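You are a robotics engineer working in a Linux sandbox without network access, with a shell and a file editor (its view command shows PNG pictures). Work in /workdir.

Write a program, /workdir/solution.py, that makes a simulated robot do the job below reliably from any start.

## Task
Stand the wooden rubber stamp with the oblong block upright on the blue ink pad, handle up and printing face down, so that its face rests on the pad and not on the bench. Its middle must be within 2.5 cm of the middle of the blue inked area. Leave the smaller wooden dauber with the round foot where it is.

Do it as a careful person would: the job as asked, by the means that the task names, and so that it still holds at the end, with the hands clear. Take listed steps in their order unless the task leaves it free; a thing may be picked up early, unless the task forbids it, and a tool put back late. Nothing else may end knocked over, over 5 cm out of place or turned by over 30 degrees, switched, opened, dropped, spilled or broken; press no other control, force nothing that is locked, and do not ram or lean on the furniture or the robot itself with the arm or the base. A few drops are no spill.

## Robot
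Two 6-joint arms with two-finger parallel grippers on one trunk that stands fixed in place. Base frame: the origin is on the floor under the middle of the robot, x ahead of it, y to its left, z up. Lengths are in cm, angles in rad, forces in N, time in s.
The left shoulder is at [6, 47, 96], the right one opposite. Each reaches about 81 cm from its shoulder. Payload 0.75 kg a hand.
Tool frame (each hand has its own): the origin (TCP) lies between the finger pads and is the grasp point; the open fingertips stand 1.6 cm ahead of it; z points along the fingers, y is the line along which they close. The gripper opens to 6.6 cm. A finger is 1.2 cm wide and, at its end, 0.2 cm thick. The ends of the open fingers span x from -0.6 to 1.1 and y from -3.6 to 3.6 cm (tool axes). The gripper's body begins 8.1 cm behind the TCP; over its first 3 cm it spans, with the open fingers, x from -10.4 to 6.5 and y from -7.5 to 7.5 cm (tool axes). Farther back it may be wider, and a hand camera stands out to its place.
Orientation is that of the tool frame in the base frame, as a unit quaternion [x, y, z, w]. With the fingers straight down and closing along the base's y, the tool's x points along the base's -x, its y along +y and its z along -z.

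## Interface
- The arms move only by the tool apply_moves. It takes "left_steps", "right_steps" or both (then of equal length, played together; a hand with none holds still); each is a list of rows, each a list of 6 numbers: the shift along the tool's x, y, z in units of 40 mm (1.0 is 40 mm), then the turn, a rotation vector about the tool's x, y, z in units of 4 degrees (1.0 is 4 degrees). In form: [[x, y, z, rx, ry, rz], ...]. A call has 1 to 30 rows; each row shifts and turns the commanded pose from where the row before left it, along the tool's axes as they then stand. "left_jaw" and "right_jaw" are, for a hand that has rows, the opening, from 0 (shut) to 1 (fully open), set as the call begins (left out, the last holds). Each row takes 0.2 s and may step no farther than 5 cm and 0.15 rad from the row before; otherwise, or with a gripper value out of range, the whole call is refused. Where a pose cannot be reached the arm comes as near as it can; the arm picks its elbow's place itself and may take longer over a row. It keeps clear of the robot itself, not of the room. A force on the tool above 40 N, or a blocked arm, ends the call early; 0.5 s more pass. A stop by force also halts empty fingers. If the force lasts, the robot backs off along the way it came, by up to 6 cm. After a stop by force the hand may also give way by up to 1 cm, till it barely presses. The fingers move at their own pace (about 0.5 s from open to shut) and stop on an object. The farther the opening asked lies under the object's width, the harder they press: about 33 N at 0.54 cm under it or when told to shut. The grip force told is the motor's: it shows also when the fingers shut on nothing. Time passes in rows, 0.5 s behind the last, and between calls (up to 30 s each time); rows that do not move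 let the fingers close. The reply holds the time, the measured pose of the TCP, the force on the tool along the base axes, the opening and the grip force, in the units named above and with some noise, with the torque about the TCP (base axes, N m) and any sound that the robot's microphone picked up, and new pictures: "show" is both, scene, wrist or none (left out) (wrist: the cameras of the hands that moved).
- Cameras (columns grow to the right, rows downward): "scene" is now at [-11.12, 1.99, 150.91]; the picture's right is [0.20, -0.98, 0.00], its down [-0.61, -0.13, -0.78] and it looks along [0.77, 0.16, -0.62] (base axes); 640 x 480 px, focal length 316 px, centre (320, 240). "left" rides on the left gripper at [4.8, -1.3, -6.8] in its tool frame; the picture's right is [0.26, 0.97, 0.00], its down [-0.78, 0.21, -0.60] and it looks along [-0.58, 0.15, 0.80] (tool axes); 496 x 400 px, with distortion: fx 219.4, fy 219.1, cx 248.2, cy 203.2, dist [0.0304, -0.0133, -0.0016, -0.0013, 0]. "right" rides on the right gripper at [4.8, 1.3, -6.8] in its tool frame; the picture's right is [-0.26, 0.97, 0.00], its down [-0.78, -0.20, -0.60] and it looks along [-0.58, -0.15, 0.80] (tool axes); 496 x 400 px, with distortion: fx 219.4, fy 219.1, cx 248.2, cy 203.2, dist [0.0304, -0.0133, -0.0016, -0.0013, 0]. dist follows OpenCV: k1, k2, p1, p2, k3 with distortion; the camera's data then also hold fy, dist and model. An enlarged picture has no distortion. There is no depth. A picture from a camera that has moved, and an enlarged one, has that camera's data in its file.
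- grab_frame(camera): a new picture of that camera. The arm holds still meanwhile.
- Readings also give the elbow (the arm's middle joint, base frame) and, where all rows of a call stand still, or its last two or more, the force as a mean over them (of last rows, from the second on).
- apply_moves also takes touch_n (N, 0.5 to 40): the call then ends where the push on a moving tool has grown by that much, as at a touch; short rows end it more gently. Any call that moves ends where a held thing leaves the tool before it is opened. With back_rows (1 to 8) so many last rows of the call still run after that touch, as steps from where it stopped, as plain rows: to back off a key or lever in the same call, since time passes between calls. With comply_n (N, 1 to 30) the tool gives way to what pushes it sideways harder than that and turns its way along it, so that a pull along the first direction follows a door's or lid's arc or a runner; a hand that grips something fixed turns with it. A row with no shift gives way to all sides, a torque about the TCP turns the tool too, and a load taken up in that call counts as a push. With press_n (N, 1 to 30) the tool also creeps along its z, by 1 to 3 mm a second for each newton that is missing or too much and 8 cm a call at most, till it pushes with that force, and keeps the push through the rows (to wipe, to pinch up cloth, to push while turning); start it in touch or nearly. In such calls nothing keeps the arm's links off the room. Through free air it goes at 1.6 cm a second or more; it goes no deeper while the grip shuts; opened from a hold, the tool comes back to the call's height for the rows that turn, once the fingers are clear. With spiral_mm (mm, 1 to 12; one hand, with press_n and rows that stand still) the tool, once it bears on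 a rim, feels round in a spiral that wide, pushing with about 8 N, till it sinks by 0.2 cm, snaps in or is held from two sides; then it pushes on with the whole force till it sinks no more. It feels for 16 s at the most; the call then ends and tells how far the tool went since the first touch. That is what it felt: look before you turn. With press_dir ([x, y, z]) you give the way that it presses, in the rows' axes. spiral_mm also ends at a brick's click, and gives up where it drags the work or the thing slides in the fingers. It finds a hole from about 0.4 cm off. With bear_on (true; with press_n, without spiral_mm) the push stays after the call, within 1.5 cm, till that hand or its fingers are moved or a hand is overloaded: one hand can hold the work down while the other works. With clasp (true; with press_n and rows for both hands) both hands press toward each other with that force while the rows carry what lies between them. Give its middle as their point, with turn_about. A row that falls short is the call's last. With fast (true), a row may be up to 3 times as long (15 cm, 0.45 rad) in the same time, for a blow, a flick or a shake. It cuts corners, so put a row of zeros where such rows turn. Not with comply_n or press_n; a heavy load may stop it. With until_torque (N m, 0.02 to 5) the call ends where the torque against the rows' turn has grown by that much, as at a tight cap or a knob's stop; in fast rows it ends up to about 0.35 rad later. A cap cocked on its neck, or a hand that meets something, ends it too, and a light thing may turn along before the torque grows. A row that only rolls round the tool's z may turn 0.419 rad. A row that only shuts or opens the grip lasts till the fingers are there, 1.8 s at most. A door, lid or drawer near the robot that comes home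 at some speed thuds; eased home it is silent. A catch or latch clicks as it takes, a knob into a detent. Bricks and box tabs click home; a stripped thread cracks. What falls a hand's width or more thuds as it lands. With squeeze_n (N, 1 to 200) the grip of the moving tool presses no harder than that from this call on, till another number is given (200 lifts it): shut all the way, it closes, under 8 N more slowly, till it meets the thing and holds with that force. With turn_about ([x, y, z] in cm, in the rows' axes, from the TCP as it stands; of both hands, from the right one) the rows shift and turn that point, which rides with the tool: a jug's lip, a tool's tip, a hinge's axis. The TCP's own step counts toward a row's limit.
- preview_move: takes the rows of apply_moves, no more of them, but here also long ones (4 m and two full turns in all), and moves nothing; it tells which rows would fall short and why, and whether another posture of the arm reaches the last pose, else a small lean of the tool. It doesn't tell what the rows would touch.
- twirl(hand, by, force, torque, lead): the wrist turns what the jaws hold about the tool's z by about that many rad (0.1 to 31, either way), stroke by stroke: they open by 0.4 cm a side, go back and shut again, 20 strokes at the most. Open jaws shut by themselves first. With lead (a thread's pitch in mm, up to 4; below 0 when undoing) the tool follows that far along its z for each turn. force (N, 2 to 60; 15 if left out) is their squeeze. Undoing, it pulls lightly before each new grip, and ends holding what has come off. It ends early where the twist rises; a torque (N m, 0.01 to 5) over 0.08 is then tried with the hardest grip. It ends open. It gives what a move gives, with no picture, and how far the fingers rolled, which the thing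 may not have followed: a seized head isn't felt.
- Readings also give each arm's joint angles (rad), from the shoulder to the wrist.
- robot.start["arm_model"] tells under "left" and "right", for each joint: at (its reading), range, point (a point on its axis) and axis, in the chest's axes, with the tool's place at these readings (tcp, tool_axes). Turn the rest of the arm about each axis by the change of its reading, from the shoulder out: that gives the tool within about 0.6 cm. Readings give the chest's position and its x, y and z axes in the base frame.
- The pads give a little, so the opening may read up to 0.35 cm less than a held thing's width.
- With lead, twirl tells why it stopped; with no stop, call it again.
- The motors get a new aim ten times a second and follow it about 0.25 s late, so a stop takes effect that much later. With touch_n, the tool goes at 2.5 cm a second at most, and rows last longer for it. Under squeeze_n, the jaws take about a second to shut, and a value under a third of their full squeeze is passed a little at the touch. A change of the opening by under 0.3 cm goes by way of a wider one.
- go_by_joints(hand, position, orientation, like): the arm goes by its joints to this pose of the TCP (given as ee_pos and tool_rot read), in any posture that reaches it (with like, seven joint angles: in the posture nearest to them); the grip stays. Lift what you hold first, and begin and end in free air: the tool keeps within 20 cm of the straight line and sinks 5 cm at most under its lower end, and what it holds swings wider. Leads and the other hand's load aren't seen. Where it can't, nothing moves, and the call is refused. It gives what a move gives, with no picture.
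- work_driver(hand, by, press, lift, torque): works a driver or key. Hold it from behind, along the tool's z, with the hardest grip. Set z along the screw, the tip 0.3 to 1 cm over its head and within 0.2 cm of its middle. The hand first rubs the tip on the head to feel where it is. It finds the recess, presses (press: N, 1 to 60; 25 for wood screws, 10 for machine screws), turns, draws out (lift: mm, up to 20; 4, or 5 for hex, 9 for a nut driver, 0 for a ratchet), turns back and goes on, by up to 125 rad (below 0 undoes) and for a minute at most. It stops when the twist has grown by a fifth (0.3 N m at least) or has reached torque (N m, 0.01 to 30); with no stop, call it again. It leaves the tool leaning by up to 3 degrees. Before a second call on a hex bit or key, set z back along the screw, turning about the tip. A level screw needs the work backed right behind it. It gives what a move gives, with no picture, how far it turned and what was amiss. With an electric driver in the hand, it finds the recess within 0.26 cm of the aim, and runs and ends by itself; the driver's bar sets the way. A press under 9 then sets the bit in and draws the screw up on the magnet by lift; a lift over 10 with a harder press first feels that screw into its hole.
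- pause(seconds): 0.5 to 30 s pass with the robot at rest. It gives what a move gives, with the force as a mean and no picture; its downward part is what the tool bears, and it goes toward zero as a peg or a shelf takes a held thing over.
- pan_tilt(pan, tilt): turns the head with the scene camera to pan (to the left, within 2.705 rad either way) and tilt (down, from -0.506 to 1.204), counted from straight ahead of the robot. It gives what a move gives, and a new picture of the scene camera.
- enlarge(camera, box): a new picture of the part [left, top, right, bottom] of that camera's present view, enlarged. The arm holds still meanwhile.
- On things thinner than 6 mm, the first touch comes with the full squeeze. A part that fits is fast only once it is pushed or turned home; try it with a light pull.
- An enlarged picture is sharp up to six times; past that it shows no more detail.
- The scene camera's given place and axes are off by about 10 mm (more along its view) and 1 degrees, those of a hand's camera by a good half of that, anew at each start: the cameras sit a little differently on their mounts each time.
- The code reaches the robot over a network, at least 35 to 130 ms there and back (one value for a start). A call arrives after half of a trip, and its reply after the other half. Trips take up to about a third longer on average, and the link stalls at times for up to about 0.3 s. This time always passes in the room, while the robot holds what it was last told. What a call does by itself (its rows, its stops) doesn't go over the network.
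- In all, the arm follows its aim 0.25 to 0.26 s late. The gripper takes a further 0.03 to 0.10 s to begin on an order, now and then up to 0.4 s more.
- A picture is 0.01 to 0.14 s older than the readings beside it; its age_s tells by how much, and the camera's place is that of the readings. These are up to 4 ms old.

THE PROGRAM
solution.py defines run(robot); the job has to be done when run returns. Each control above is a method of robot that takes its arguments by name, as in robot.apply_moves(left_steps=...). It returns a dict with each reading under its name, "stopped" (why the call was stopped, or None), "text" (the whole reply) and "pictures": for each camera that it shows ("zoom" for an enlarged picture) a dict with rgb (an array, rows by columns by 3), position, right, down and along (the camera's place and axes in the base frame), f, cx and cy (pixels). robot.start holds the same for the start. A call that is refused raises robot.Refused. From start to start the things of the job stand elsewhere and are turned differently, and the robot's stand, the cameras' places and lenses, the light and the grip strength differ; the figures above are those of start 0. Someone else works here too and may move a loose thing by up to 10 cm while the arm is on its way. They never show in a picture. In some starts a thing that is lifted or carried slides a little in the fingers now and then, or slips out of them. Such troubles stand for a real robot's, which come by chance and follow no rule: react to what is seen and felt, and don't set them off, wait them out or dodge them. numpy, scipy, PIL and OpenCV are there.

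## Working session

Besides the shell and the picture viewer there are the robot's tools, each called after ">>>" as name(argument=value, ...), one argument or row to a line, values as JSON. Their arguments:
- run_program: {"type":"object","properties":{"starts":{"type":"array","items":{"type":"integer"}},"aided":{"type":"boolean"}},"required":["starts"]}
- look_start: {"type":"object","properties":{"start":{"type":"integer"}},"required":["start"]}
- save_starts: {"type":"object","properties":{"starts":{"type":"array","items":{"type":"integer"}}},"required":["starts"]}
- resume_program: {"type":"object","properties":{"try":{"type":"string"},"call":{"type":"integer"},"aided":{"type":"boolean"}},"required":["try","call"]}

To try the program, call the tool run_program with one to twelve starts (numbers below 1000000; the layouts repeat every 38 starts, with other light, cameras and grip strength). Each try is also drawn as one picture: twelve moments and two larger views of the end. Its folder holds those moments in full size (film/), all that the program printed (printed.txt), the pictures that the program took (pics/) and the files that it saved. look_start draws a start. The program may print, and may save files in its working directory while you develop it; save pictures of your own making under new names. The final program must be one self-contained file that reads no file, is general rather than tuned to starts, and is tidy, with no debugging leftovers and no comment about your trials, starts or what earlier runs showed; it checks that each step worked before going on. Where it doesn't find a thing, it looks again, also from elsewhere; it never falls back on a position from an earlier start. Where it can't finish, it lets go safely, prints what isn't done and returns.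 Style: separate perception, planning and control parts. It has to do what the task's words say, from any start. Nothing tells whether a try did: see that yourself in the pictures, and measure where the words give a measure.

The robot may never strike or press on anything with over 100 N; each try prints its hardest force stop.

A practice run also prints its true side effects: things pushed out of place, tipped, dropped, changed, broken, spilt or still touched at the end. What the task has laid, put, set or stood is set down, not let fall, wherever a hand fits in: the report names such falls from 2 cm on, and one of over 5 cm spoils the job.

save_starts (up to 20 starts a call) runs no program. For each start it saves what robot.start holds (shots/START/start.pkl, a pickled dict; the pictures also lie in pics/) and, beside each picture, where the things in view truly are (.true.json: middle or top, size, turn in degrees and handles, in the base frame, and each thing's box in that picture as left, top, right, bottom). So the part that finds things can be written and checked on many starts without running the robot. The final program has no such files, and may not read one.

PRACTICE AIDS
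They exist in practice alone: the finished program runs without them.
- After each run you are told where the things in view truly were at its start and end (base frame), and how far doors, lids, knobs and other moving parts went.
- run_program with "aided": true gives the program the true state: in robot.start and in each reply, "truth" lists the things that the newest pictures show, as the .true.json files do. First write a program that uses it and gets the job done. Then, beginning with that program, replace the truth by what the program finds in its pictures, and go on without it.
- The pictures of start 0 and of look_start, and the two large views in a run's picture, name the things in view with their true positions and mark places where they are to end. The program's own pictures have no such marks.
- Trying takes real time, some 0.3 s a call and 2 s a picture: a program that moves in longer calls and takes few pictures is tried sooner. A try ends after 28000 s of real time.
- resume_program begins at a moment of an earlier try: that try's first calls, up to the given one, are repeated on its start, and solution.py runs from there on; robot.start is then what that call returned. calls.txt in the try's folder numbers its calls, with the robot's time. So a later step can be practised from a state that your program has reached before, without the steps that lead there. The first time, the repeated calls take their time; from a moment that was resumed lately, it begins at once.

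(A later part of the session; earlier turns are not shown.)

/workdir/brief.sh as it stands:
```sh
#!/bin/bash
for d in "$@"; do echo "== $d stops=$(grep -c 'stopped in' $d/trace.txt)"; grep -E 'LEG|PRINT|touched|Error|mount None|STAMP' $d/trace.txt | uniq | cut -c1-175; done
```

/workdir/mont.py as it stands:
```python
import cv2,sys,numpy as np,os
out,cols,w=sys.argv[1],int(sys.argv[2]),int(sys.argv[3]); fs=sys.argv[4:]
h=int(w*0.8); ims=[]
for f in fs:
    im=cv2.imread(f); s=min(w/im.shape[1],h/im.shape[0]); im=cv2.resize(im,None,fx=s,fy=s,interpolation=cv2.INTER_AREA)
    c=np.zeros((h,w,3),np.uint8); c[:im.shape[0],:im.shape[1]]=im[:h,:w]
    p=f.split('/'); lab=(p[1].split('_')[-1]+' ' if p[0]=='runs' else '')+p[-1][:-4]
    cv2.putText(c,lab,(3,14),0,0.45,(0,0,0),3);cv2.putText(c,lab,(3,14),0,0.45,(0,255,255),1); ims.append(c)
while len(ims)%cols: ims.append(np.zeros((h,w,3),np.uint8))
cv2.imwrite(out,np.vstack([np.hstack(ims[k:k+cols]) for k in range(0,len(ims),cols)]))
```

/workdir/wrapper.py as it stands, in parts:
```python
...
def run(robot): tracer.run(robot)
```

```bash
cd /workdir && ./brief.sh runs/009_*
```

```text
== runs/009_start0 stops=0
  STAMP match 0.932 mid [63.81 10.02 84.42] yaw -0 tilt 90 roll -0
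  LEG left knob cost 0.9 (grasp 0.4) open 5.2 [63.76 12.55 84.92] az-75 dip42 roll0 -> PAD [57.87 34.37 90.62] az-70 dip46 roll158 [0.2s]
  LEG left knob cost 0.7 (grasp 0.2) open 5.2 [63.78 12.56 84.92] az-80 dip42 roll0 -> PAD [57.85 34.35 90.63] az-65 dip48 roll165 [0.2s]
    touched at -0.13
  STAMP match 0.854 mid [58.75 34.99 87.81] yaw 47 tilt 7 roll 6
PRINT Done: the stamp stands on the pad, 1.3 cm from the middle of the ink.
== runs/009_start1 stops=0
  STAMP match 0.932 mid [59.48 -2.89 87.71] yaw 62 tilt 93 roll 3
  LEG right knob cost 3.0 (grasp 1.5) open 5.2 [56.95 -1.77 88.22] az-3 dip38 roll-0 -> PAD [59.11 -4.24 92.6 ] az5 dip43 roll145 [0.9s]
  LEG right knob cost 3.1 (grasp 1.5) open 5.2 [56.95 -1.77 88.22] az-3 dip38 roll-0 -> PAD [59.11 -4.24 92.6 ] az5 dip43 roll145 [0.8s]
    touched at -0.29
  STAMP match 0.885 mid [59.8  -4.23 89.98] yaw 120 tilt 4 roll 1
PRINT Done: the stamp stands on the pad, 0.2 cm from the middle of the ink.
== runs/009_start11 stops=0
  STAMP match 0.916 mid [64.1  -6.   87.38] yaw -1 tilt 90 roll 0
  LEG right block cost 5.1 (grasp 0.3) open 4.2 [61.31 -9.05 87.9 ] az4 dip42 roll-0 -> relay [62.17 -7.03 87.9 ] az30 dip42 roll-0 [0.5s]
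  LEG right block cost 5.3 (grasp 0.3) open 4.2 [61.31 -9.05 87.9 ] az4 dip42 roll-0 -> relay [63.24 -7.11 87.9 ] az45 dip42 roll-0 [0.4s]
PRINT Starting over: no place is within reach with this hold.
    touched at 0.12
  STAMP match 0.939 mid [63.14 -3.11 87.36] yaw 25 tilt 90 roll 0
  LEG left knob cost 1.7 (grasp 0.4) open 5.2 [61.98 -0.82 87.85] az-50 dip38 roll0 -> PAD [64.36 11.84 93.6 ] az-16 dip50 roll156 [0.2s]
  LEG left knob cost 3.1 (grasp 0.7) open 5.2 [61.95 -0.82 87.83] az-45 dip35 roll0 -> PAD [64.37 11.87 93.62] az-24 dip51 roll147 [0.2s]
    touched at 0.81
  STAMP match 0.909 mid [65.36 11.01 91.11] yaw 90 tilt 2 roll 1
PRINT Done: the stamp stands on the pad, 1.0 cm from the middle of the ink.
== runs/009_start13 stops=0
  STAMP match 0.925 mid [67.23 -5.33 86.8 ] yaw 1 tilt 87 roll -1
  LEG right block cost 4.9 (grasp 0.7) open 4.2 [64.56 -8.53 87.59] az9 dip39 roll4 -> relay [ 66.23 -55.13  87.44] az45 dip38 roll-0 [0.3s]
  LEG right block cost 4.7 (grasp 0.7) open 4.2 [64.56 -8.53 87.59] az9 dip39 roll4 -> relay [ 66.23 -55.13  87.44] az45 dip38 roll-0 [0.3s]
PRINT Starting over: the stamp is not where it was.
  STAMP match 0.924 mid [67.22 -5.3  86.8 ] yaw 1 tilt 87 roll -1
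  LEG right block cost 6.0 (grasp 0.7) open 4.2 [64.57 -8.51 87.58] az9 dip42 roll4 -> relay [ 66.25 -55.11  87.45] az45 dip42 roll-0 [0.3s]
  LEG right block cost 5.9 (grasp 0.7) open 4.2 [64.57 -8.51 87.58] az9 dip42 roll4 -> relay [ 66.25 -55.11  87.45] az45 dip42 roll-0 [0.4s]
PRINT Starting over: the stamp is not where it was.
  STAMP match 0.923 mid [67.25 -5.31 86.78] yaw 1 tilt 86 roll -1
  LEG right block cost 7.3 (grasp 2.0) open 4.2 [64.16 -8.55 88.22] az4 dip36 roll4 -> relay [ 65.93 -55.43  88.08] az45 dip35 roll-0 [0.4s]
PRINT Starting over: the stamp is not where it was.
  STAMP match 0.922 mid [67.2  -5.31 86.82] yaw 1 tilt 87 roll -1
  LEG right block cost 7.8 (grasp 0.3) open 4.2 [64.55 -8.49 87.23] az9 dip43 roll4 -> relay [ 66.24 -55.11  87.08] az45 dip42 roll-0 [0.4s]
PRINT Starting over: the stamp is not where it was.
  STAMP match 0.923 mid [67.22 -5.31 86.81] yaw 1 tilt 86 roll -0
  LEG right block cost 9.1 (grasp 2.0) open 4.2 [64.12 -8.54 88.23] az3 dip35 roll4 -> relay [ 65.93 -55.43  88.11] az45 dip35 roll-0 [0.4s]
  LEG right knob cost 9.1 (grasp 2.7) open 5.2 [66.84 -3.61 87.84] az61 dip42 roll0 -> relay [ 62.21 -52.39  87.48] az73 dip44 roll-3 [0.4s]
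  LEG right block cost 9.3 (grasp 2.0) open 4.2 [64.12 -8.54 88.23] az3 dip35 roll4 -> relay [ 65.93 -55.43  88.11] az45 dip35 roll-0 [0.3s]
PRINT Starting over: the stamp is not where it was.
  STAMP match 0.924 mid [67.24 -5.31 86.8 ] yaw 1 tilt 87 roll -1
  LEG right block cost 9.7 (grasp 0.3) open 4.2 [64.59 -8.49 87.2 ] az9 dip43 roll4 -> relay [ 66.24 -55.11  87.04] az45 dip42 roll-0 [0.4s]
  LEG right knob cost 9.1 (grasp 2.7) open 5.2 [66.86 -3.61 87.82] az61 dip42 roll0 -> relay [ 62.2  -52.4   87.46] az73 dip44 roll-3 [0.4s]
  LEG right block cost 9.8 (grasp 0.3) open 4.2 [64.59 -8.49 87.2 ] az9 dip43 roll4 -> relay [ 66.24 -55.11  87.04] az45 dip42 roll-0 [0.3s]
PRINT Starting over: the stamp is not where it was.
  STAMP match 0.926 mid [67.22 -5.31 86.81] yaw 1 tilt 87 roll -1
  LEG right knob cost 10.0 (grasp 3.2) open 5.2 [66.76 -3.63 87.78] az56 dip38 roll0 -> relay [ 62.13 -52.44  87.42] az68 dip40 roll-3 [0.3s]
  LEG right knob cost 9.9 (grasp 3.2) open 5.2 [66.76 -3.63 87.78] az56 dip38 roll0 -> relay [ 62.13 -52.44  87.42] az68 dip40 roll-3 [0.4s]
    touched at 0.27
  STAMP match 0.958 mid [ 64.15 -55.32  86.58] yaw 15 tilt 90 roll -0
  LEG right knob cost 0.3 (grasp 0.1) open 5.2 [ 63.48 -52.9   87.1 ] az-70 dip46 roll-0 -> PAD [59.26 -2.93 92.76] az24 dip44 roll173 [0.2s]
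  LEG right knob cost 0.1 (grasp 0.1) open 5.2 [ 63.48 -52.87  87.08] az-75 dip42 roll0 -> PAD [59.28 -2.94 92.8 ] az29 dip49 roll-180 [0.2s]
PRINT Starting over: the stamp is not where it was.
  STAMP match 0.949 mid [ 66.22 -61.61  86.59] yaw 15 tilt 90 roll 0
  LEG right knob cost 1.6 (grasp 0.1) open 5.2 [ 65.56 -59.2   87.11] az-75 dip46 roll-0 -> PAD [59.25 -2.91 92.76] az24 dip45 roll-180 [0.4s]
  LEG right knob cost 1.6 (grasp 0.1) open 5.2 [ 65.56 -59.2   87.11] az-75 dip46 roll-0 -> PAD [59.24 -2.87 92.76] az19 dip45 roll-180 [0.3s]
PRINT Starting over: no place is within reach with this hold.
    touched at 0.63
  STAMP match 0.952 mid [62.44 -1.73 87.79] yaw -247 tilt 75 roll -1
  LEG right knob cost 3.6 (grasp 0.0) open 5.2 [60.35 -2.6  88.74] az23 dip50 roll0 -> PAD [59.34 -2.9  92.63] az28 dip55 roll-180 [0.6s]
  LEG right knob cost 5.0 (grasp 0.0) open 5.2 [60.35 -2.6  88.74] az23 dip50 roll0 -> PAD [59.34 -2.9  92.63] az28 dip55 roll-180 [0.6s]
PRINT Starting over: the stamp is not where it was.
  STAMP match 0.949 mid [62.43 -1.73 87.81] yaw -247 tilt 75 roll -1
  LEG right knob cost 5.3 (grasp 1.3) open 5.2 [59.86 -2.79 89.36] az23 dip50 roll-0 -> PAD [58.92 -3.12 93.29] az27 dip55 roll-180 [0.6s]
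PRINT Starting over: the stamp sits oddly in the fingers.
    touched at 1.34
  STAMP match 0.944 mid [ 67.48 -47.61  86.54] yaw -239 tilt 90 roll 0
  LEG right knob cost 4.2 (grasp 1.5) open 5.2 [ 65.29 -48.82  87.35] az6 dip60 roll0 -> PAD [58.85 -2.89 92.72] az17 dip27 roll-152 [0.3s]
  LEG right knob cost 4.2 (grasp 1.5) open 5.2 [ 65.38 -48.99  87.35] az56 dip60 roll-0 -> PAD [58.87 -2.97 92.72] az10 dip27 roll152 [0.3s]
    touched at 0.47
  STAMP match 0.913 mid [59.58 -3.02 90.3 ] yaw 113 tilt 4 roll -0
PRINT Done: the stamp stands on the pad, 0.3 cm from the middle of the ink.
== runs/009_start14 stops=1
  STAMP match 0.914 mid [57.08 -4.9  88.54] yaw 1 tilt 82 roll 11
  LEG left knob cost 4.2 (grasp 2.0) open 5.2 [56.87 -2.41 89.33] az-54 dip38 roll0 -> PAD [56.77 -2.23 93.75] az-42 dip47 roll124 [0.9s]
  LEG left knob cost 4.6 (grasp 2.0) open 5.2 [56.89 -2.43 89.35] az-54 dip42 roll-0 -> PAD [56.75 -2.24 93.73] az-37 dip44 roll128 [0.6s]
    touched at -0.31
  STAMP match 0.899 mid [57.77 -2.03 91.27] yaw 73 tilt 3 roll -0
PRINT Done: the stamp stands on the pad, 0.4 cm from the middle of the ink.
== runs/009_start16 stops=0
  mount None
  STAMP match 0.928 mid [ 59.6  -14.97  87.95] yaw -5 tilt 86 roll -1
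  LEG right knob cost 5.4 (grasp 0.9) open 5.2 [ 59.73 -12.89  88.89] az70 dip60 roll0 -> relay [ 59.38 -51.97  88.5 ] az87 dip63 roll-4 [0.3s]
  LEG right knob cost 4.8 (grasp 0.5) open 5.2 [ 59.77 -12.9   88.89] az80 dip60 roll0 -> relay [ 60.03 -50.12  88.51] az-97 dip63 roll-3 [0.3s]
PRINT Starting over: the stamp is not where it was.
  STAMP match 0.924 mid [ 59.63 -14.96  87.94] yaw -5 tilt 86 roll -1
  LEG right knob cost 6.4 (grasp 0.5) open 5.2 [ 59.79 -12.89  88.87] az80 dip60 roll-0 -> relay [ 60.04 -50.12  88.51] az-98 dip63 roll-3 [0.4s]
  LEG right knob cost 6.3 (grasp 0.5) open 5.2 [ 59.79 -12.89  88.87] az80 dip60 roll-0 -> relay [ 60.04 -50.12  88.51] az-98 dip63 roll-3 [0.4s]
PRINT Starting over: the stamp is not where it was.
  STAMP match 0.923 mid [ 59.6  -14.95  87.96] yaw -5 tilt 86 roll -1
  LEG right knob cost 8.0 (grasp 0.9) open 5.2 [ 59.7  -12.94  88.87] az70 dip55 roll0 -> relay [ 59.38 -52.04  88.48] az87 dip58 roll-3 [0.4s]
  LEG right knob cost 7.7 (grasp 0.5) open 5.2 [ 59.77 -12.96  88.87] az85 dip55 roll-0 -> relay [ 59.48 -49.98  88.49] az-107 dip58 roll-2 [0.5s]
PRINT Starting over: the stamp is not where it was.
  STAMP match 0.927 mid [ 59.62 -14.95  87.95] yaw -5 tilt 86 roll -1
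  LEG right knob cost 8.5 (grasp 0.4) open 5.2 [ 59.86 -12.56  88.62] az70 dip80 roll0 -> relay [ 58.77 -50.1   88.22] az-149 dip82 roll-15 [0.4s]
  LEG right knob cost 8.7 (grasp 2.5) open 5.2 [ 59.68 -12.84  88.88] az50 dip60 roll0 -> relay [ 58.37 -49.58  88.5 ] az95 dip62 roll-6 [0.4s]
PRINT Starting over: the stamp slipped out of the fingers.
  STAMP match 0.924 mid [ 60.07 -14.44  87.9 ] yaw -8 tilt 86 roll -0
  LEG right knob cost 10.5 (grasp 0.1) open 5.2 [ 60.36 -12.24  88.6 ] az77 dip60 roll-0 -> relay [ 60.01 -50.26  88.21] az-96 dip64 roll-1 [0.3s]
  LEG right knob cost 10.5 (grasp 0.1) open 5.2 [ 60.36 -12.24  88.6 ] az77 dip60 roll-0 -> relay [ 60.01 -50.26  88.21] az-96 dip64 roll-1 [0.4s]
    touched at -0.72
  STAMP match 0.913 mid [ 60.03 -47.93  87.62] yaw -178 tilt 90 roll -0
  LEG right knob cost 0.5 (grasp 0.2) open 5.2 [ 60.1  -50.43  88.13] az82 dip46 roll0 -> PAD [52.53 -5.01 93.79] az-8 dip44 roll-166 [0.3s]
    touched at -0.36
  STAMP match 0.901 mid [52.83 -5.59 91.36] yaw 77 tilt 3 roll -1
PRINT Done: the stamp stands on the pad, 0.5 cm from the middle of the ink.
== runs/009_start18 stops=24
  STAMP match 0.920 mid [70.16 -2.37 86.72] yaw -0 tilt 90 roll -0
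  LEG right block cost 8.3 (grasp 1.7) open 4.2 [67.03 -5.6  87.52] az15 dip38 roll0 -> relay [62.95 -7.4  87.52] az45 dip38 roll-0 [0.3s]
  LEG right block cost 8.7 (grasp 2.0) open 4.2 [67.09 -5.64 87.57] az20 dip42 roll0 -> relay [62.98 -7.37 87.56] az45 dip42 roll-0 [0.3s]
PRINT Starting over: the stamp is not where it was.
  STAMP match 0.918 mid [70.17 -2.37 86.71] yaw -0 tilt 90 roll -0
  LEG right block cost 10.1 (grasp 2.0) open 4.2 [67.09 -5.64 87.55] az20 dip42 roll0 -> relay [62.98 -7.37 87.55] az45 dip42 roll-0 [0.3s]
  LEG right block cost 10.0 (grasp 2.0) open 4.2 [67.09 -5.64 87.55] az20 dip42 roll0 -> relay [62.98 -7.37 87.55] az45 dip42 roll-0 [0.3s]
PRINT Starting over: the stamp is not where it was.
  STAMP match 0.919 mid [70.14 -2.37 86.73] yaw -0 tilt 90 roll 0
  LEG right block cost 10.8 (grasp 2.8) open 4.2 [67.07 -5.65 88.38] az20 dip42 roll0 -> relay [62.99 -7.37 88.38] az45 dip42 roll-0 [0.3s]
  LEG right block cost 10.9 (grasp 2.8) open 4.2 [67.07 -5.65 88.38] az20 dip42 roll0 -> relay [62.99 -7.37 88.38] az45 dip42 roll-0 [0.3s]
PRINT Starting over: the stamp is not where it was.
  STAMP match 0.919 mid [70.15 -2.37 86.72] yaw -0 tilt 89 roll -0
  LEG right block cost 12.2 (grasp 1.0) open 4.2 [67.43 -5.51 87.24] az20 dip42 roll0 -> relay [63.24 -7.11 87.23] az45 dip42 roll-0 [0.3s]
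  LEG right block cost 12.1 (grasp 1.0) open 4.2 [67.43 -5.51 87.24] az20 dip42 roll0 -> relay [63.24 -7.11 87.23] az45 dip42 roll-0 [0.4s]
PRINT Starting over: the stamp is not where it was.
  STAMP match 0.918 mid [70.19 -2.37 86.69] yaw -0 tilt 89 roll -0
  LEG right block cost 12.7 (grasp 2.8) open 4.2 [67.11 -5.64 88.34] az20 dip42 roll0 -> relay [62.99 -7.37 88.35] az45 dip42 roll-0 [0.3s]
PRINT Starting over: the stamp is not where it was.
  STAMP match 0.919 mid [70.16 -2.37 86.71] yaw -0 tilt 90 roll 0
  LEG right block cost 13.9 (grasp 1.0) open 4.2 [67.43 -5.51 87.23] az20 dip42 roll0 -> relay [63.24 -7.11 87.23] az45 dip42 roll-0 [0.3s]
  LEG right block cost 14.0 (grasp 1.0) open 4.2 [67.43 -5.51 87.23] az20 dip42 roll0 -> relay [63.24 -7.11 87.23] az45 dip42 roll-0 [0.3s]
PRINT Starting over: the stamp is not where it was.
  STAMP match 0.918 mid [70.19 -2.38 86.7 ] yaw -0 tilt 90 roll -0
  LEG right block cost 14.6 (grasp 2.8) open 4.2 [67.11 -5.65 88.35] az20 dip42 roll0 -> relay [62.99 -7.37 88.35] az45 dip42 roll-0 [0.3s]
  LEG right block cost 14.5 (grasp 2.8) open 4.2 [67.11 -5.65 88.35] az20 dip42 roll0 -> relay [62.99 -7.37 88.35] az45 dip42 roll-0 [0.3s]
PRINT Starting over: the stamp is not where it was.
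  STAMP match 0.919 mid [70.17 -2.37 86.7 ] yaw -0 tilt 90 roll 0
  LEG right block cost 15.5 (grasp 1.0) open 4.2 [67.45 -5.51 87.22] az20 dip42 roll-0 -> relay [63.24 -7.11 87.22] az45 dip42 roll-0 [0.3s]
  LEG right block cost 15.6 (grasp 1.0) open 4.2 [67.45 -5.51 87.22] az20 dip42 roll-0 -> relay [63.24 -7.11 87.22] az45 dip42 roll-0 [0.3s]
PRINT Starting over: the stamp is not where it was.
  STAMP match 0.919 mid [70.16 -2.37 86.71] yaw -0 tilt 90 roll -0
  LEG right block cost 16.4 (grasp 2.8) open 4.2 [67.08 -5.65 88.36] az20 dip42 roll0 -> relay [62.99 -7.37 88.37] az45 dip42 roll-0 [0.3s]
  LEG right block cost 16.5 (grasp 2.8) open 4.2 [67.08 -5.65 88.36] az20 dip42 roll0 -> relay [62.99 -7.37 88.37] az45 dip42 roll-0 [0.3s]
PRINT Starting over: the stamp is not where it was.
  STAMP match 0.919 mid [70.21 -2.37 86.68] yaw -0 tilt 90 roll 0
  LEG right block cost 17.5 (grasp 0.4) open 4.2 [67.43 -5.49 87.16] az10 dip35 roll-0 -> relay [61.12 -6.69 87.18] az15 dip35 roll0 [0.3s]
  LEG right block cost 17.2 (grasp 0.7) open 4.2 [67.47 -5.5  87.2 ] az15 dip42 roll0 -> relay [63.24 -7.11 87.21] az45 dip42 roll-0 [0.3s]
PRINT Starting over: the stamp is not where it was.
  STAMP match 0.920 mid [70.15 -2.37 86.72] yaw -0 tilt 89 roll 0
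  LEG right block cost 18.1 (grasp 2.2) open 4.2 [66.94 -5.56 88.26] az10 dip32 roll-0 -> relay [60.7  -6.81 88.25] az15 dip32 roll0 [0.3s]
  LEG right block cost 18.1 (grasp 2.1) open 4.2 [66.93 -5.5  88.26] az5 dip32 roll-0 -> relay [60.7  -6.81 88.25] az15 dip32 roll0 [0.3s]
    touched at 0.12
  STAMP match 0.923 mid [62.93 -2.73 86.72] yaw 12 tilt 89 roll 0
  LEG left knob cost 3.1 (grasp 1.1) open 5.2 [62.29 -0.3  87.22] az-53 dip42 roll0 -> PAD [67.   15.83 92.9 ] az-58 dip43 roll145 [0.4s]
  LEG left knob cost 1.8 (grasp 0.4) open 5.2 [62.31 -0.24 87.2 ] az-63 dip38 roll0 -> PAD [67.03 15.83 92.95] az-56 dip50 roll156 [0.3s]
    touched at 1.65
  STAMP match 0.895 mid [66.6  16.28 89.69] yaw 42 tilt 4 roll -3
PRINT Done: the stamp stands on the pad, 1.0 cm from the middle of the ink.
== runs/009_start2 stops=0
  STAMP match 0.937 mid [54.18 11.91 87.33] yaw -9 tilt 93 roll 16
  LEG right block cost 27.2 (grasp 3.9) open 4.2 [50.35  9.19 88.3 ] az13 dip33 roll-13 -> relay [ 62.19 -33.75  88.46] az75 dip46 roll0 [0.4s]
PRINT Starting over: the stamp is not where it was.
  STAMP match 0.937 mid [54.17 11.9  87.33] yaw -9 tilt 93 roll 17
  LEG left knob cost 0.1 (grasp 0.1) open 5.2 [54.58 14.44 87.69] az-99 dip38 roll0 -> PAD [61.74 12.41 92.97] az-18 dip49 roll180 [0.2s]
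    touched at 1.13
  STAMP match 0.888 mid [61.68 12.99 90.5 ] yaw 52 tilt 3 roll -1
PRINT Done: the stamp stands on the pad, 0.9 cm from the middle of the ink.
== runs/009_start27 stops=0
  STAMP match 0.929 mid [63.28 -5.31 85.78] yaw -5 tilt 90 roll 0
  LEG left knob cost 6.5 (grasp 3.8) open 5.2 [63.01 -2.38 86.59] az-55 dip35 roll-0 -> PAD [64.11  7.54 92.35] az-34 dip39 roll124 [0.2s]
  LEG left knob cost 4.8 (grasp 3.1) open 5.2 [63.17 -2.61 86.45] az-55 dip38 roll-0 -> PAD [64.26  7.26 92.13] az-20 dip38 roll126 [0.2s]
    touched at -0.25
  STAMP match 0.862 mid [64.7   7.35 89.5 ] yaw 93 tilt 3 roll 0
PRINT Done: the stamp stands on the pad, 0.4 cm from the middle of the ink.
== runs/009_start3 stops=1
  STAMP match 0.931 mid [61.18  5.15 85.48] yaw 17 tilt 90 roll -2
  LEG left knob cost 2.9 (grasp 1.4) open 5.2 [60.22  7.9  86.41] az-63 dip46 roll0 -> PAD [67.16 16.93 91.99] az-17 dip43 roll166 [0.6s]
  LEG left knob cost 2.8 (grasp 1.3) open 5.2 [60.25  7.99 86.37] az-68 dip42 roll0 -> PAD [67.2  16.87 92.06] az-13 dip48 roll173 [0.4s]
    touched at 0.72
  STAMP match 0.888 mid [67.85 18.03 89.25] yaw 72 tilt 4 roll 1
  LEG left knob cost 0.0 (grasp 0.0) open 5.2 [67.8  17.93 91.86] az9 dip26 roll0 -> PAD [67.83 16.73 91.73] az-59 dip23 roll-3 [0.2s]
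PRINT Starting over: the stamp is not where it was.
  STAMP match 0.886 mid [67.83 18.03 89.27] yaw 72 tilt 4 roll 1
PRINT Done: the stamp stands on the pad, 1.5 cm from the middle of the ink.
== runs/009_start4 stops=0
  STAMP match 0.927 mid [62.06 -7.85 88.42] yaw -0 tilt 90 roll -0
  LEG right block cost 4.0 (grasp 0.2) open 4.2 [ 59.33 -10.91  88.95] az-0 dip46 roll-0 -> relay [ 60.26 -10.09  88.96] az45 dip46 roll0 [0.5s]
  LEG right block cost 4.0 (grasp 0.2) open 4.2 [ 59.33 -10.91  88.95] az-0 dip46 roll-0 -> relay [ 60.26 -10.09  88.96] az45 dip46 roll0 [0.4s]
PRINT Starting over: the stamp is not where it was.
  STAMP match 0.927 mid [62.01 -7.85 88.47] yaw -1 tilt 90 roll -0
  LEG right block cost 5.5 (grasp 1.1) open 4.2 [ 59.33 -10.92  89.83] az4 dip55 roll-0 -> relay [ 60.31 -10.05  89.82] az45 dip55 roll0 [0.6s]
  LEG right block cost 5.5 (grasp 1.1) open 4.2 [ 59.33 -10.92  89.83] az4 dip55 roll-0 -> relay [ 60.31 -10.05  89.82] az45 dip55 roll0 [0.5s]
    touched at 0.35
  STAMP match 0.949 mid [56.87 -6.03 88.45] yaw 30 tilt 89 roll 0
  LEG left knob cost 0.4 (grasp 0.1) open 5.2 [55.57 -3.85 88.95] az-55 dip42 roll0 -> PAD [58.09 15.45 94.66] az-63 dip48 roll172 [0.2s]
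    touched at -1.19
  STAMP match 0.901 mid [58.56 15.25 91.97] yaw 38 tilt 4 roll -2
PRINT Done: the stamp stands on the pad, 0.3 cm from the middle of the ink.
== runs/009_start7 stops=0
  STAMP match 0.906 mid [57.78 11.76 85.47] yaw -39 tilt 90 roll -0
  LEG left knob cost 2.7 (grasp 2.0) open 5.2 [59.24 13.72 86.  ] az-94 dip50 roll0 -> PAD [57.34 22.5  91.59] az23 dip32 roll137 [0.4s]
  LEG left block cost 3.9 (grasp 0.2) open 4.2 [53.77 11.04 86.02] az-39 dip50 roll0 -> relay [55.21 35.33 86.02] az15 dip50 roll0 [0.4s]
  LEG left block cost 4.0 (grasp 0.2) open 4.2 [53.77 11.04 86.02] az-39 dip50 roll0 -> relay [56.22 35.   86.02] az30 dip50 roll-0 [0.4s]
PRINT Starting over: no place is within reach with this hold.
    touched at -0.48
  STAMP match 0.906 mid [55.81 37.51 86.02] yaw 7 tilt 104 roll 14
  LEG left knob cost 0.3 (grasp 0.1) open 5.2 [55.52 39.96 85.94] az-83 dip42 roll0 -> PAD [59.68 29.73 91.58] az46 dip34 roll180 [0.2s]
    touched at -0.49
  STAMP match 0.873 mid [59.94 30.67 89.33] yaw 122 tilt 5 roll 2
PRINT Done: the stamp stands on the pad, 0.6 cm from the middle of the ink.
```

```bash
cd /workdir && grep -v ' err ' runs/009_start7/trace.txt | sed -n 10,95p | cut -c1-170; for s in 13 16 18 4 3 2; do echo $s; grep -B1 'PRINT Start' runs/009_start$s/trace.txt | grep -E 'track|held' | cut -c1-150; done
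```

```text
      #10 t18.1 r rows5 p[36.11, -48.04, 110.1] F[12  0  5] w6.59/0 
  pad match 0.979 [57.75 22.82 85.24] yaw 129
  STAMP match 0.906 mid [57.78 11.76 85.47] yaw -39 tilt 90 roll -0
  planner 1032 relays [1.4s]
  LEG left knob cost 2.7 (grasp 2.0) open 5.2 [59.24 13.72 86.  ] az-94 dip50 roll0 -> PAD [57.34 22.5  91.59] az23 dip32 roll137 [0.4s]
  -- hover
      #16 t29.1 l rows26 p[59.6, 20.47, 96.0] F[-2  0  2] w5.21/0 
    track#17 stamp match 0.942 at [-0.46  2.04 13.92] jump [-1.73  1.83  1.4 ] twist [ 3.78 -0.5   2.26]
    slack [ 2.44 -2.18 -0.04] [-0.36  1.23 -3.3 ]
  LEG left block cost 3.9 (grasp 0.2) open 4.2 [53.77 11.04 86.02] az-39 dip50 roll0 -> relay [55.21 35.33 86.02] az15 dip50 roll0 [0.4s]
      #18 t35.0 l rows23 p[51.16, 12.64, 95.48] F[ 17 -12   0] w4.20/0 
    track#19 stamp match 0.894 at [-0.39  6.87 12.72] jump [ 0.13  1.19 -0.69] twist [-3.59 -1.22  0.22]
    slack [ 2.41 -1.47 -0.06] [ 0.77 -1.03 -1.62]
  LEG left block cost 4.0 (grasp 0.2) open 4.2 [53.77 11.04 86.02] az-39 dip50 roll0 -> relay [56.22 35.   86.02] az30 dip50 roll-0 [0.4s]
  -- approach
      #20 t37.2 l rows4 p[51.12, 12.65, 95.49] F[ 14 -10  -1] w4.20/0 
      #21 t40.3 l rows12 p[54.48, 11.03, 90.19] F[-14  11   2] w4.20/0 
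    track#22 stamp match 0.921 at [-1.04  5.34  6.39] jump [-0.28  0.03 -0.4 ] twist [-1.28  0.45 -0.03]
    slack [ 2.41 -1.54  0.37] [ 1.29 -1.17 -1.19]
      #23 t42.4 l rows6 p[55.81, 9.83, 88.03] F[-15  12   2] w4.20/0 
    track#24 stamp match 0.907 at [-1.14  5.46  3.57] jump [-0.1   0.1  -0.12] twist [-0.82  0.47 -0.29]
    slack [ 2.51 -1.55  0.5 ] [ 1.43 -1.15 -1.02]
      #25 t44.1 l rows4 p[56.25, 9.47, 86.51] F[-15  12   4] w4.20/0 
    track#26 stamp match 0.871 at [-1.77  5.52  2.27] jump [-0.06  0.13  0.1 ] twist [ 2.26 -3.13 -1.83]
    slack [ 2.67 -1.49  0.59] [ 1.43 -1.15 -1.02]
  -- take
      #27 t46.0 l rows4 p[56.29, 9.4, 86.54] F[-15  12   2] w1.60/33 
      TRUE stamp [59.8, 10.4, 86.6] -39.0 89 85.0
      #28 t47.8 l rows6 p[56.66, 9.05, 89.69] F[ 1 -1 -9] w1.60/33 
      TRUE stamp [60.2, 10.1, 89.9] -39.0 89 88.1
  -- carry
    held#29 match 0.944 pinch [-0.17  0.14  0.57] twist [-2.25  1.67 -1.9 ]
    placement relay cost 3.9 [54.92 35.14 85.96] az12 dip48 roll-1; stamp now mid [58.31 11.39 88.73] yaw -35 tilt 89 roll 2
    placement relay cost 3.9 [54.92 35.14 85.96] az12 dip48 roll-1; stamp now mid [58.31 11.39 88.73] yaw -35 tilt 89 roll 2
      #30 t53.4 l rows23 p[57.84, 31.76, 91.87] F[ 0 -6 20] w1.60/34 
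      TRUE stamp [59.1, 34.7, 89.4] 5.0 93 85.9
      TRUE pad [61.3, 27.8, 86.4] 138.0
    held#31 match 0.914 pinch [-0.31  0.46  1.21] twist [ 5.26 33.28 -3.63]
PRINT Starting over: no place is within reach with this hold.
  -- break_off
      #32 t57.3 l rows5 p[57.67, 32.61, 93.28] F[16 -8 -5] w1.60/33 
      TRUE stamp [59.2, 35.7, 91.6] 8.0 94 88.9
      TRUE pad [62.2, 28.6, 86.4] 137.0
  -- set_down
      #34 t59.9 l rows9 p[57.65, 32.49, 90.56] F[ 3 -2  7] w1.60/33 
      TRUE stamp [59.1, 35.5, 88.8] 8.0 94 86.1
      #35 t60.9 l rows2 p[57.76, 32.48, 90.55] F[ 2 -2  9] w1.60/33 
      TRUE stamp [59.3, 35.5, 88.8] 7.0 94 86.1
      #36 t62.1 l rows3 p[57.77, 32.5, 90.52] F[ 3 -2  8] w1.60/33 
      #37 t63.4 l rows3 p[57.71, 32.46, 90.33] F[-4  2  8] w1.60/33 
      TRUE stamp [59.2, 35.5, 88.7] 8.0 94 86.1
      #38 t64.6 l rows3 p[57.61, 32.38, 89.9] F[-5  2  8] w1.60/33 
      TRUE stamp [59.1, 35.4, 88.5] 9.0 93 86.1
      #39 t65.8 l rows3 p[57.63, 32.43, 89.68] F[-3  0  9] w1.60/33 
      TRUE stamp [59.1, 35.5, 88.4] 9.0 93 86.1
      #40 t67.0 l rows3 p[57.58, 32.39, 89.43] F[ 1 -2  9] w1.60/32 
      TRUE stamp [59.0, 35.5, 88.2] 9.0 93 86.1
      #41 t68.2 l rows3 p[57.5, 32.39, 89.09] F[-2  0 10] w1.60/34 
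      TRUE stamp [59.0, 35.5, 88.0] 9.0 93 86.2
      TRUE pad [62.2, 28.6, 86.4] 136.0
      #42 t69.5 l rows3 p[57.48, 32.4, 88.96] F[-5  2 10] w1.60/33 
      TRUE stamp [58.9, 35.5, 88.0] 9.0 93 86.2
      #43 t70.7 l rows3 p[57.55, 32.39, 88.93] F[-4  1 14] w1.60/32 
      TRUE stamp [59.0, 35.5, 88.0] 9.0 93 86.2
      TRUE pad [62.3, 28.6, 86.4] 136.0
      #44 t71.9 l rows3 p[57.53, 32.4, 88.89] F[-1  0  8] w1.60/33 
      TRUE stamp [59.0, 35.5, 88.0] 9.0 92 86.2
    touched at -0.48
  -- let_go
      #45 t74.4 l rows4 p[57.6, 32.4, 88.96] F[ 1 -1 -1] w4.20/0 
      TRUE stamp [58.7, 36.1, 87.3] 11.0 109 83.8
      #46 t76.0 l rows5 p[57.63, 32.2, 91.21] F[15 -6 -6] w4.20/0 
      TRUE stamp [57.9, 35.8, 87.2] 12.0 107 83.9
      #47 t78.3 l rows8 p[54.58, 31.93, 97.75] F[ -1   2 -10] w4.20/0 
      TRUE stamp [57.8, 35.9, 87.1] 9.0 106 83.9
      #48 t83.9 l rows25 p[35.63, 48.29, 110.03] F[11  1  6] w6.59/0 
  pad match 0.977 [60.04 30.11 85.27] yaw 137
  STAMP match 0.906 mid [55.81 37.51 86.02] yaw 7 tilt 104 roll 14
  planner 1824 relays [0.9s]
  LEG left knob cost 0.3 (grasp 0.1) open 5.2 [55.52 39.96 85.94] az-83 dip42 roll0 -> PAD [59.68 29.73 91.58] az46 dip34 roll180 [0.2s]
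  -- hover
      #54 t93.7 l rows26 p[57.05, 45.28, 95.01] F[-21  -6  -2] w5.19/0 
    track#55 stamp match 0.925 at [ 0.83 -0.67 12.54] jump [-1.08 -1.29  1.26] twist [ 4.76 -5.91  0.01]
    slack [ 2.29 -2.44 -0.13] [-3.55  0.95 -3.78]
  LEG left knob cost 0.3 (grasp 0.1) open 5.2 [55.52 39.96 85.94] az-83 dip42 roll0 -> PAD [59.68 29.73 91.58] az46 dip34 roll180 [0.2s]
  -- approach
13
    track#26 stamp match 0.597 at [-1.25  5.32  2.17] jump [-0.22  0.28 -1.08] twist [  4.12 -28.68  -8.89]
    track#46 stamp match 0.638 at [-1.02  5.34  1.87] jump [ 0.13  0.39 -1.26] twist [  3.78 -21.9   -6.89]
    track#67 stamp match 0.637 at [-0.96  5.58  2.76] jump [-0.4   0.12 -0.76] twist [  2.15 -19.31  -1.88]
    track#86 stamp match 0.697 at [-1.21  5.36  3.26] jump [-0.13  0.32 -0.86] twist [  1.16 -14.86  -5.34]
    track#113 stamp match 0.388 at [0.19 6.14 0.98] jump [ 0.85  0.79 -2.51] twist [  0.21 -27.62  -7.99]
    track#131 stamp match 0.186 at [0.12 5.38 7.2 ] jump [ 1.23  0.15 -6.23] twist [ 4.03 -9.24  2.05]
    track#184 stamp match 0.939 at [-3.23 -0.6   9.7 ] jump [-4.83 -0.26  4.67] twist [0.68 3.19 1.48]
    track#242 stamp match 0.601 at [ 0.95  0.1  -1.74] jump [ 0.5   0.16 -2.07] twist [ 2.85 -1.22  5.45]
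    held#267 match 0.566 pinch [ 0.59 -0.16  1.31] twist [  6.36 -37.45 -10.2 ]
16
    track#34 stamp match 0.508 at [0.35 0.01 0.5 ] jump [-0.   -0.28  0.11] twist [-2.39 -3.8   3.07]
    track#56 stamp match 0.737 at [-0.17  0.5  -0.17] jump [-0.27  0.39 -0.92] twist [-5.05 -7.93 -2.93]
    track#70 stamp match 0.804 at [ 0.35 -0.46  3.98] jump [-0.98 -0.47 -1.44] twist [-3.42  0.89  2.66]
    held#95 match 0.849 pinch [2.13 0.35 3.95] twist [ 25.62 -20.89  -8.88]
18
    track#24 stamp match 0.538 at [-2.55  4.41  2.86] jump [-0.29  0.33 -2.52] twist [  3.58 -25.56  -6.26]
    track#46 stamp match 0.764 at [-2.08  4.01  5.58] jump [-0.15 -0.02 -0.02] twist [ 12.33 -12.33  -9.18]
    track#65 stamp match 0.761 at [-1.45  4.31  5.78] jump [-0.09  0.04 -0.16] twist [ 13.89 -12.23  -9.98]
    track#87 stamp match 0.795 at [-2.12  4.35  4.97] jump [-0.19  0.02  0.02] twist [ 10.09 -11.57  -8.15]
    track#107 stamp match 0.763 at [-1.06  3.95  5.29] jump [ 0.2  -0.27 -0.86] twist [ 17.66 -13.91 -11.54]
    track#126 stamp match 0.800 at [-2.23  4.28  4.85] jump [-0.21  0.03  0.09] twist [  9.18 -11.65  -7.96]
    track#148 stamp match 0.742 at [-1.55  3.98  5.98] jump [-0.12 -0.   -0.05] twist [ 14.6  -12.51 -10.31]
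    track#168 stamp match 0.697 at [-1.93  4.25  4.57] jump [-0.08  0.2  -0.57] twist [  8.9  -13.74  -8.7 ]
    track#190 stamp match 0.642 at [-1.33  4.35  4.93] jump [ 0.04  0.26 -1.21] twist [  9.3  -15.77 -10.23]
    track#209 stamp match 0.740 at [-1.81  4.45  4.7 ] jump [-0.21 -0.02  0.07] twist [ 19.29 -20.85 -12.22]
4
    track#26 stamp match 0.584 at [-0.74  6.1   0.89] jump [ 0.97  0.56 -1.39] twist [  2.23 -25.99 -11.99]
3
    track#55 stamp match 0.303 at [ 0.52 -2.14  6.06] jump [-3.36 -1.66 -6.  ] twist [-3.61 10.5   5.15]
2
    track#18 stamp match 0.693 at [-1.9   5.46 13.25] jump [-1.46  1.53 -3.3 ] twist [ -3.93 -10.56   1.25]
```

```bash
cd /workdir && cat > badov.py <<'EOF'
import sys,re,os,subprocess
fs=[]
for d in sys.argv[2:]:
    last=None;k=0
    for l in open(d+'/trace.txt'):
        m=re.search(r'(track|held)#(\d+)( pad)?',l)
        if m: last='%s/ov_%03d%s.jpg'%(d,int(m[2]),'p' if m[3] else '')
        if 'PRINT Start' in l and last and k<int(sys.argv[1]): fs.append(last);k+=1
subprocess.run(['python','mont.py','tmp/a.png','4','480']+fs[:16])
EOF
python badov.py 3 runs/009_start{13,16,18,4,3,2,7,11}
```

```text
(no output)
```

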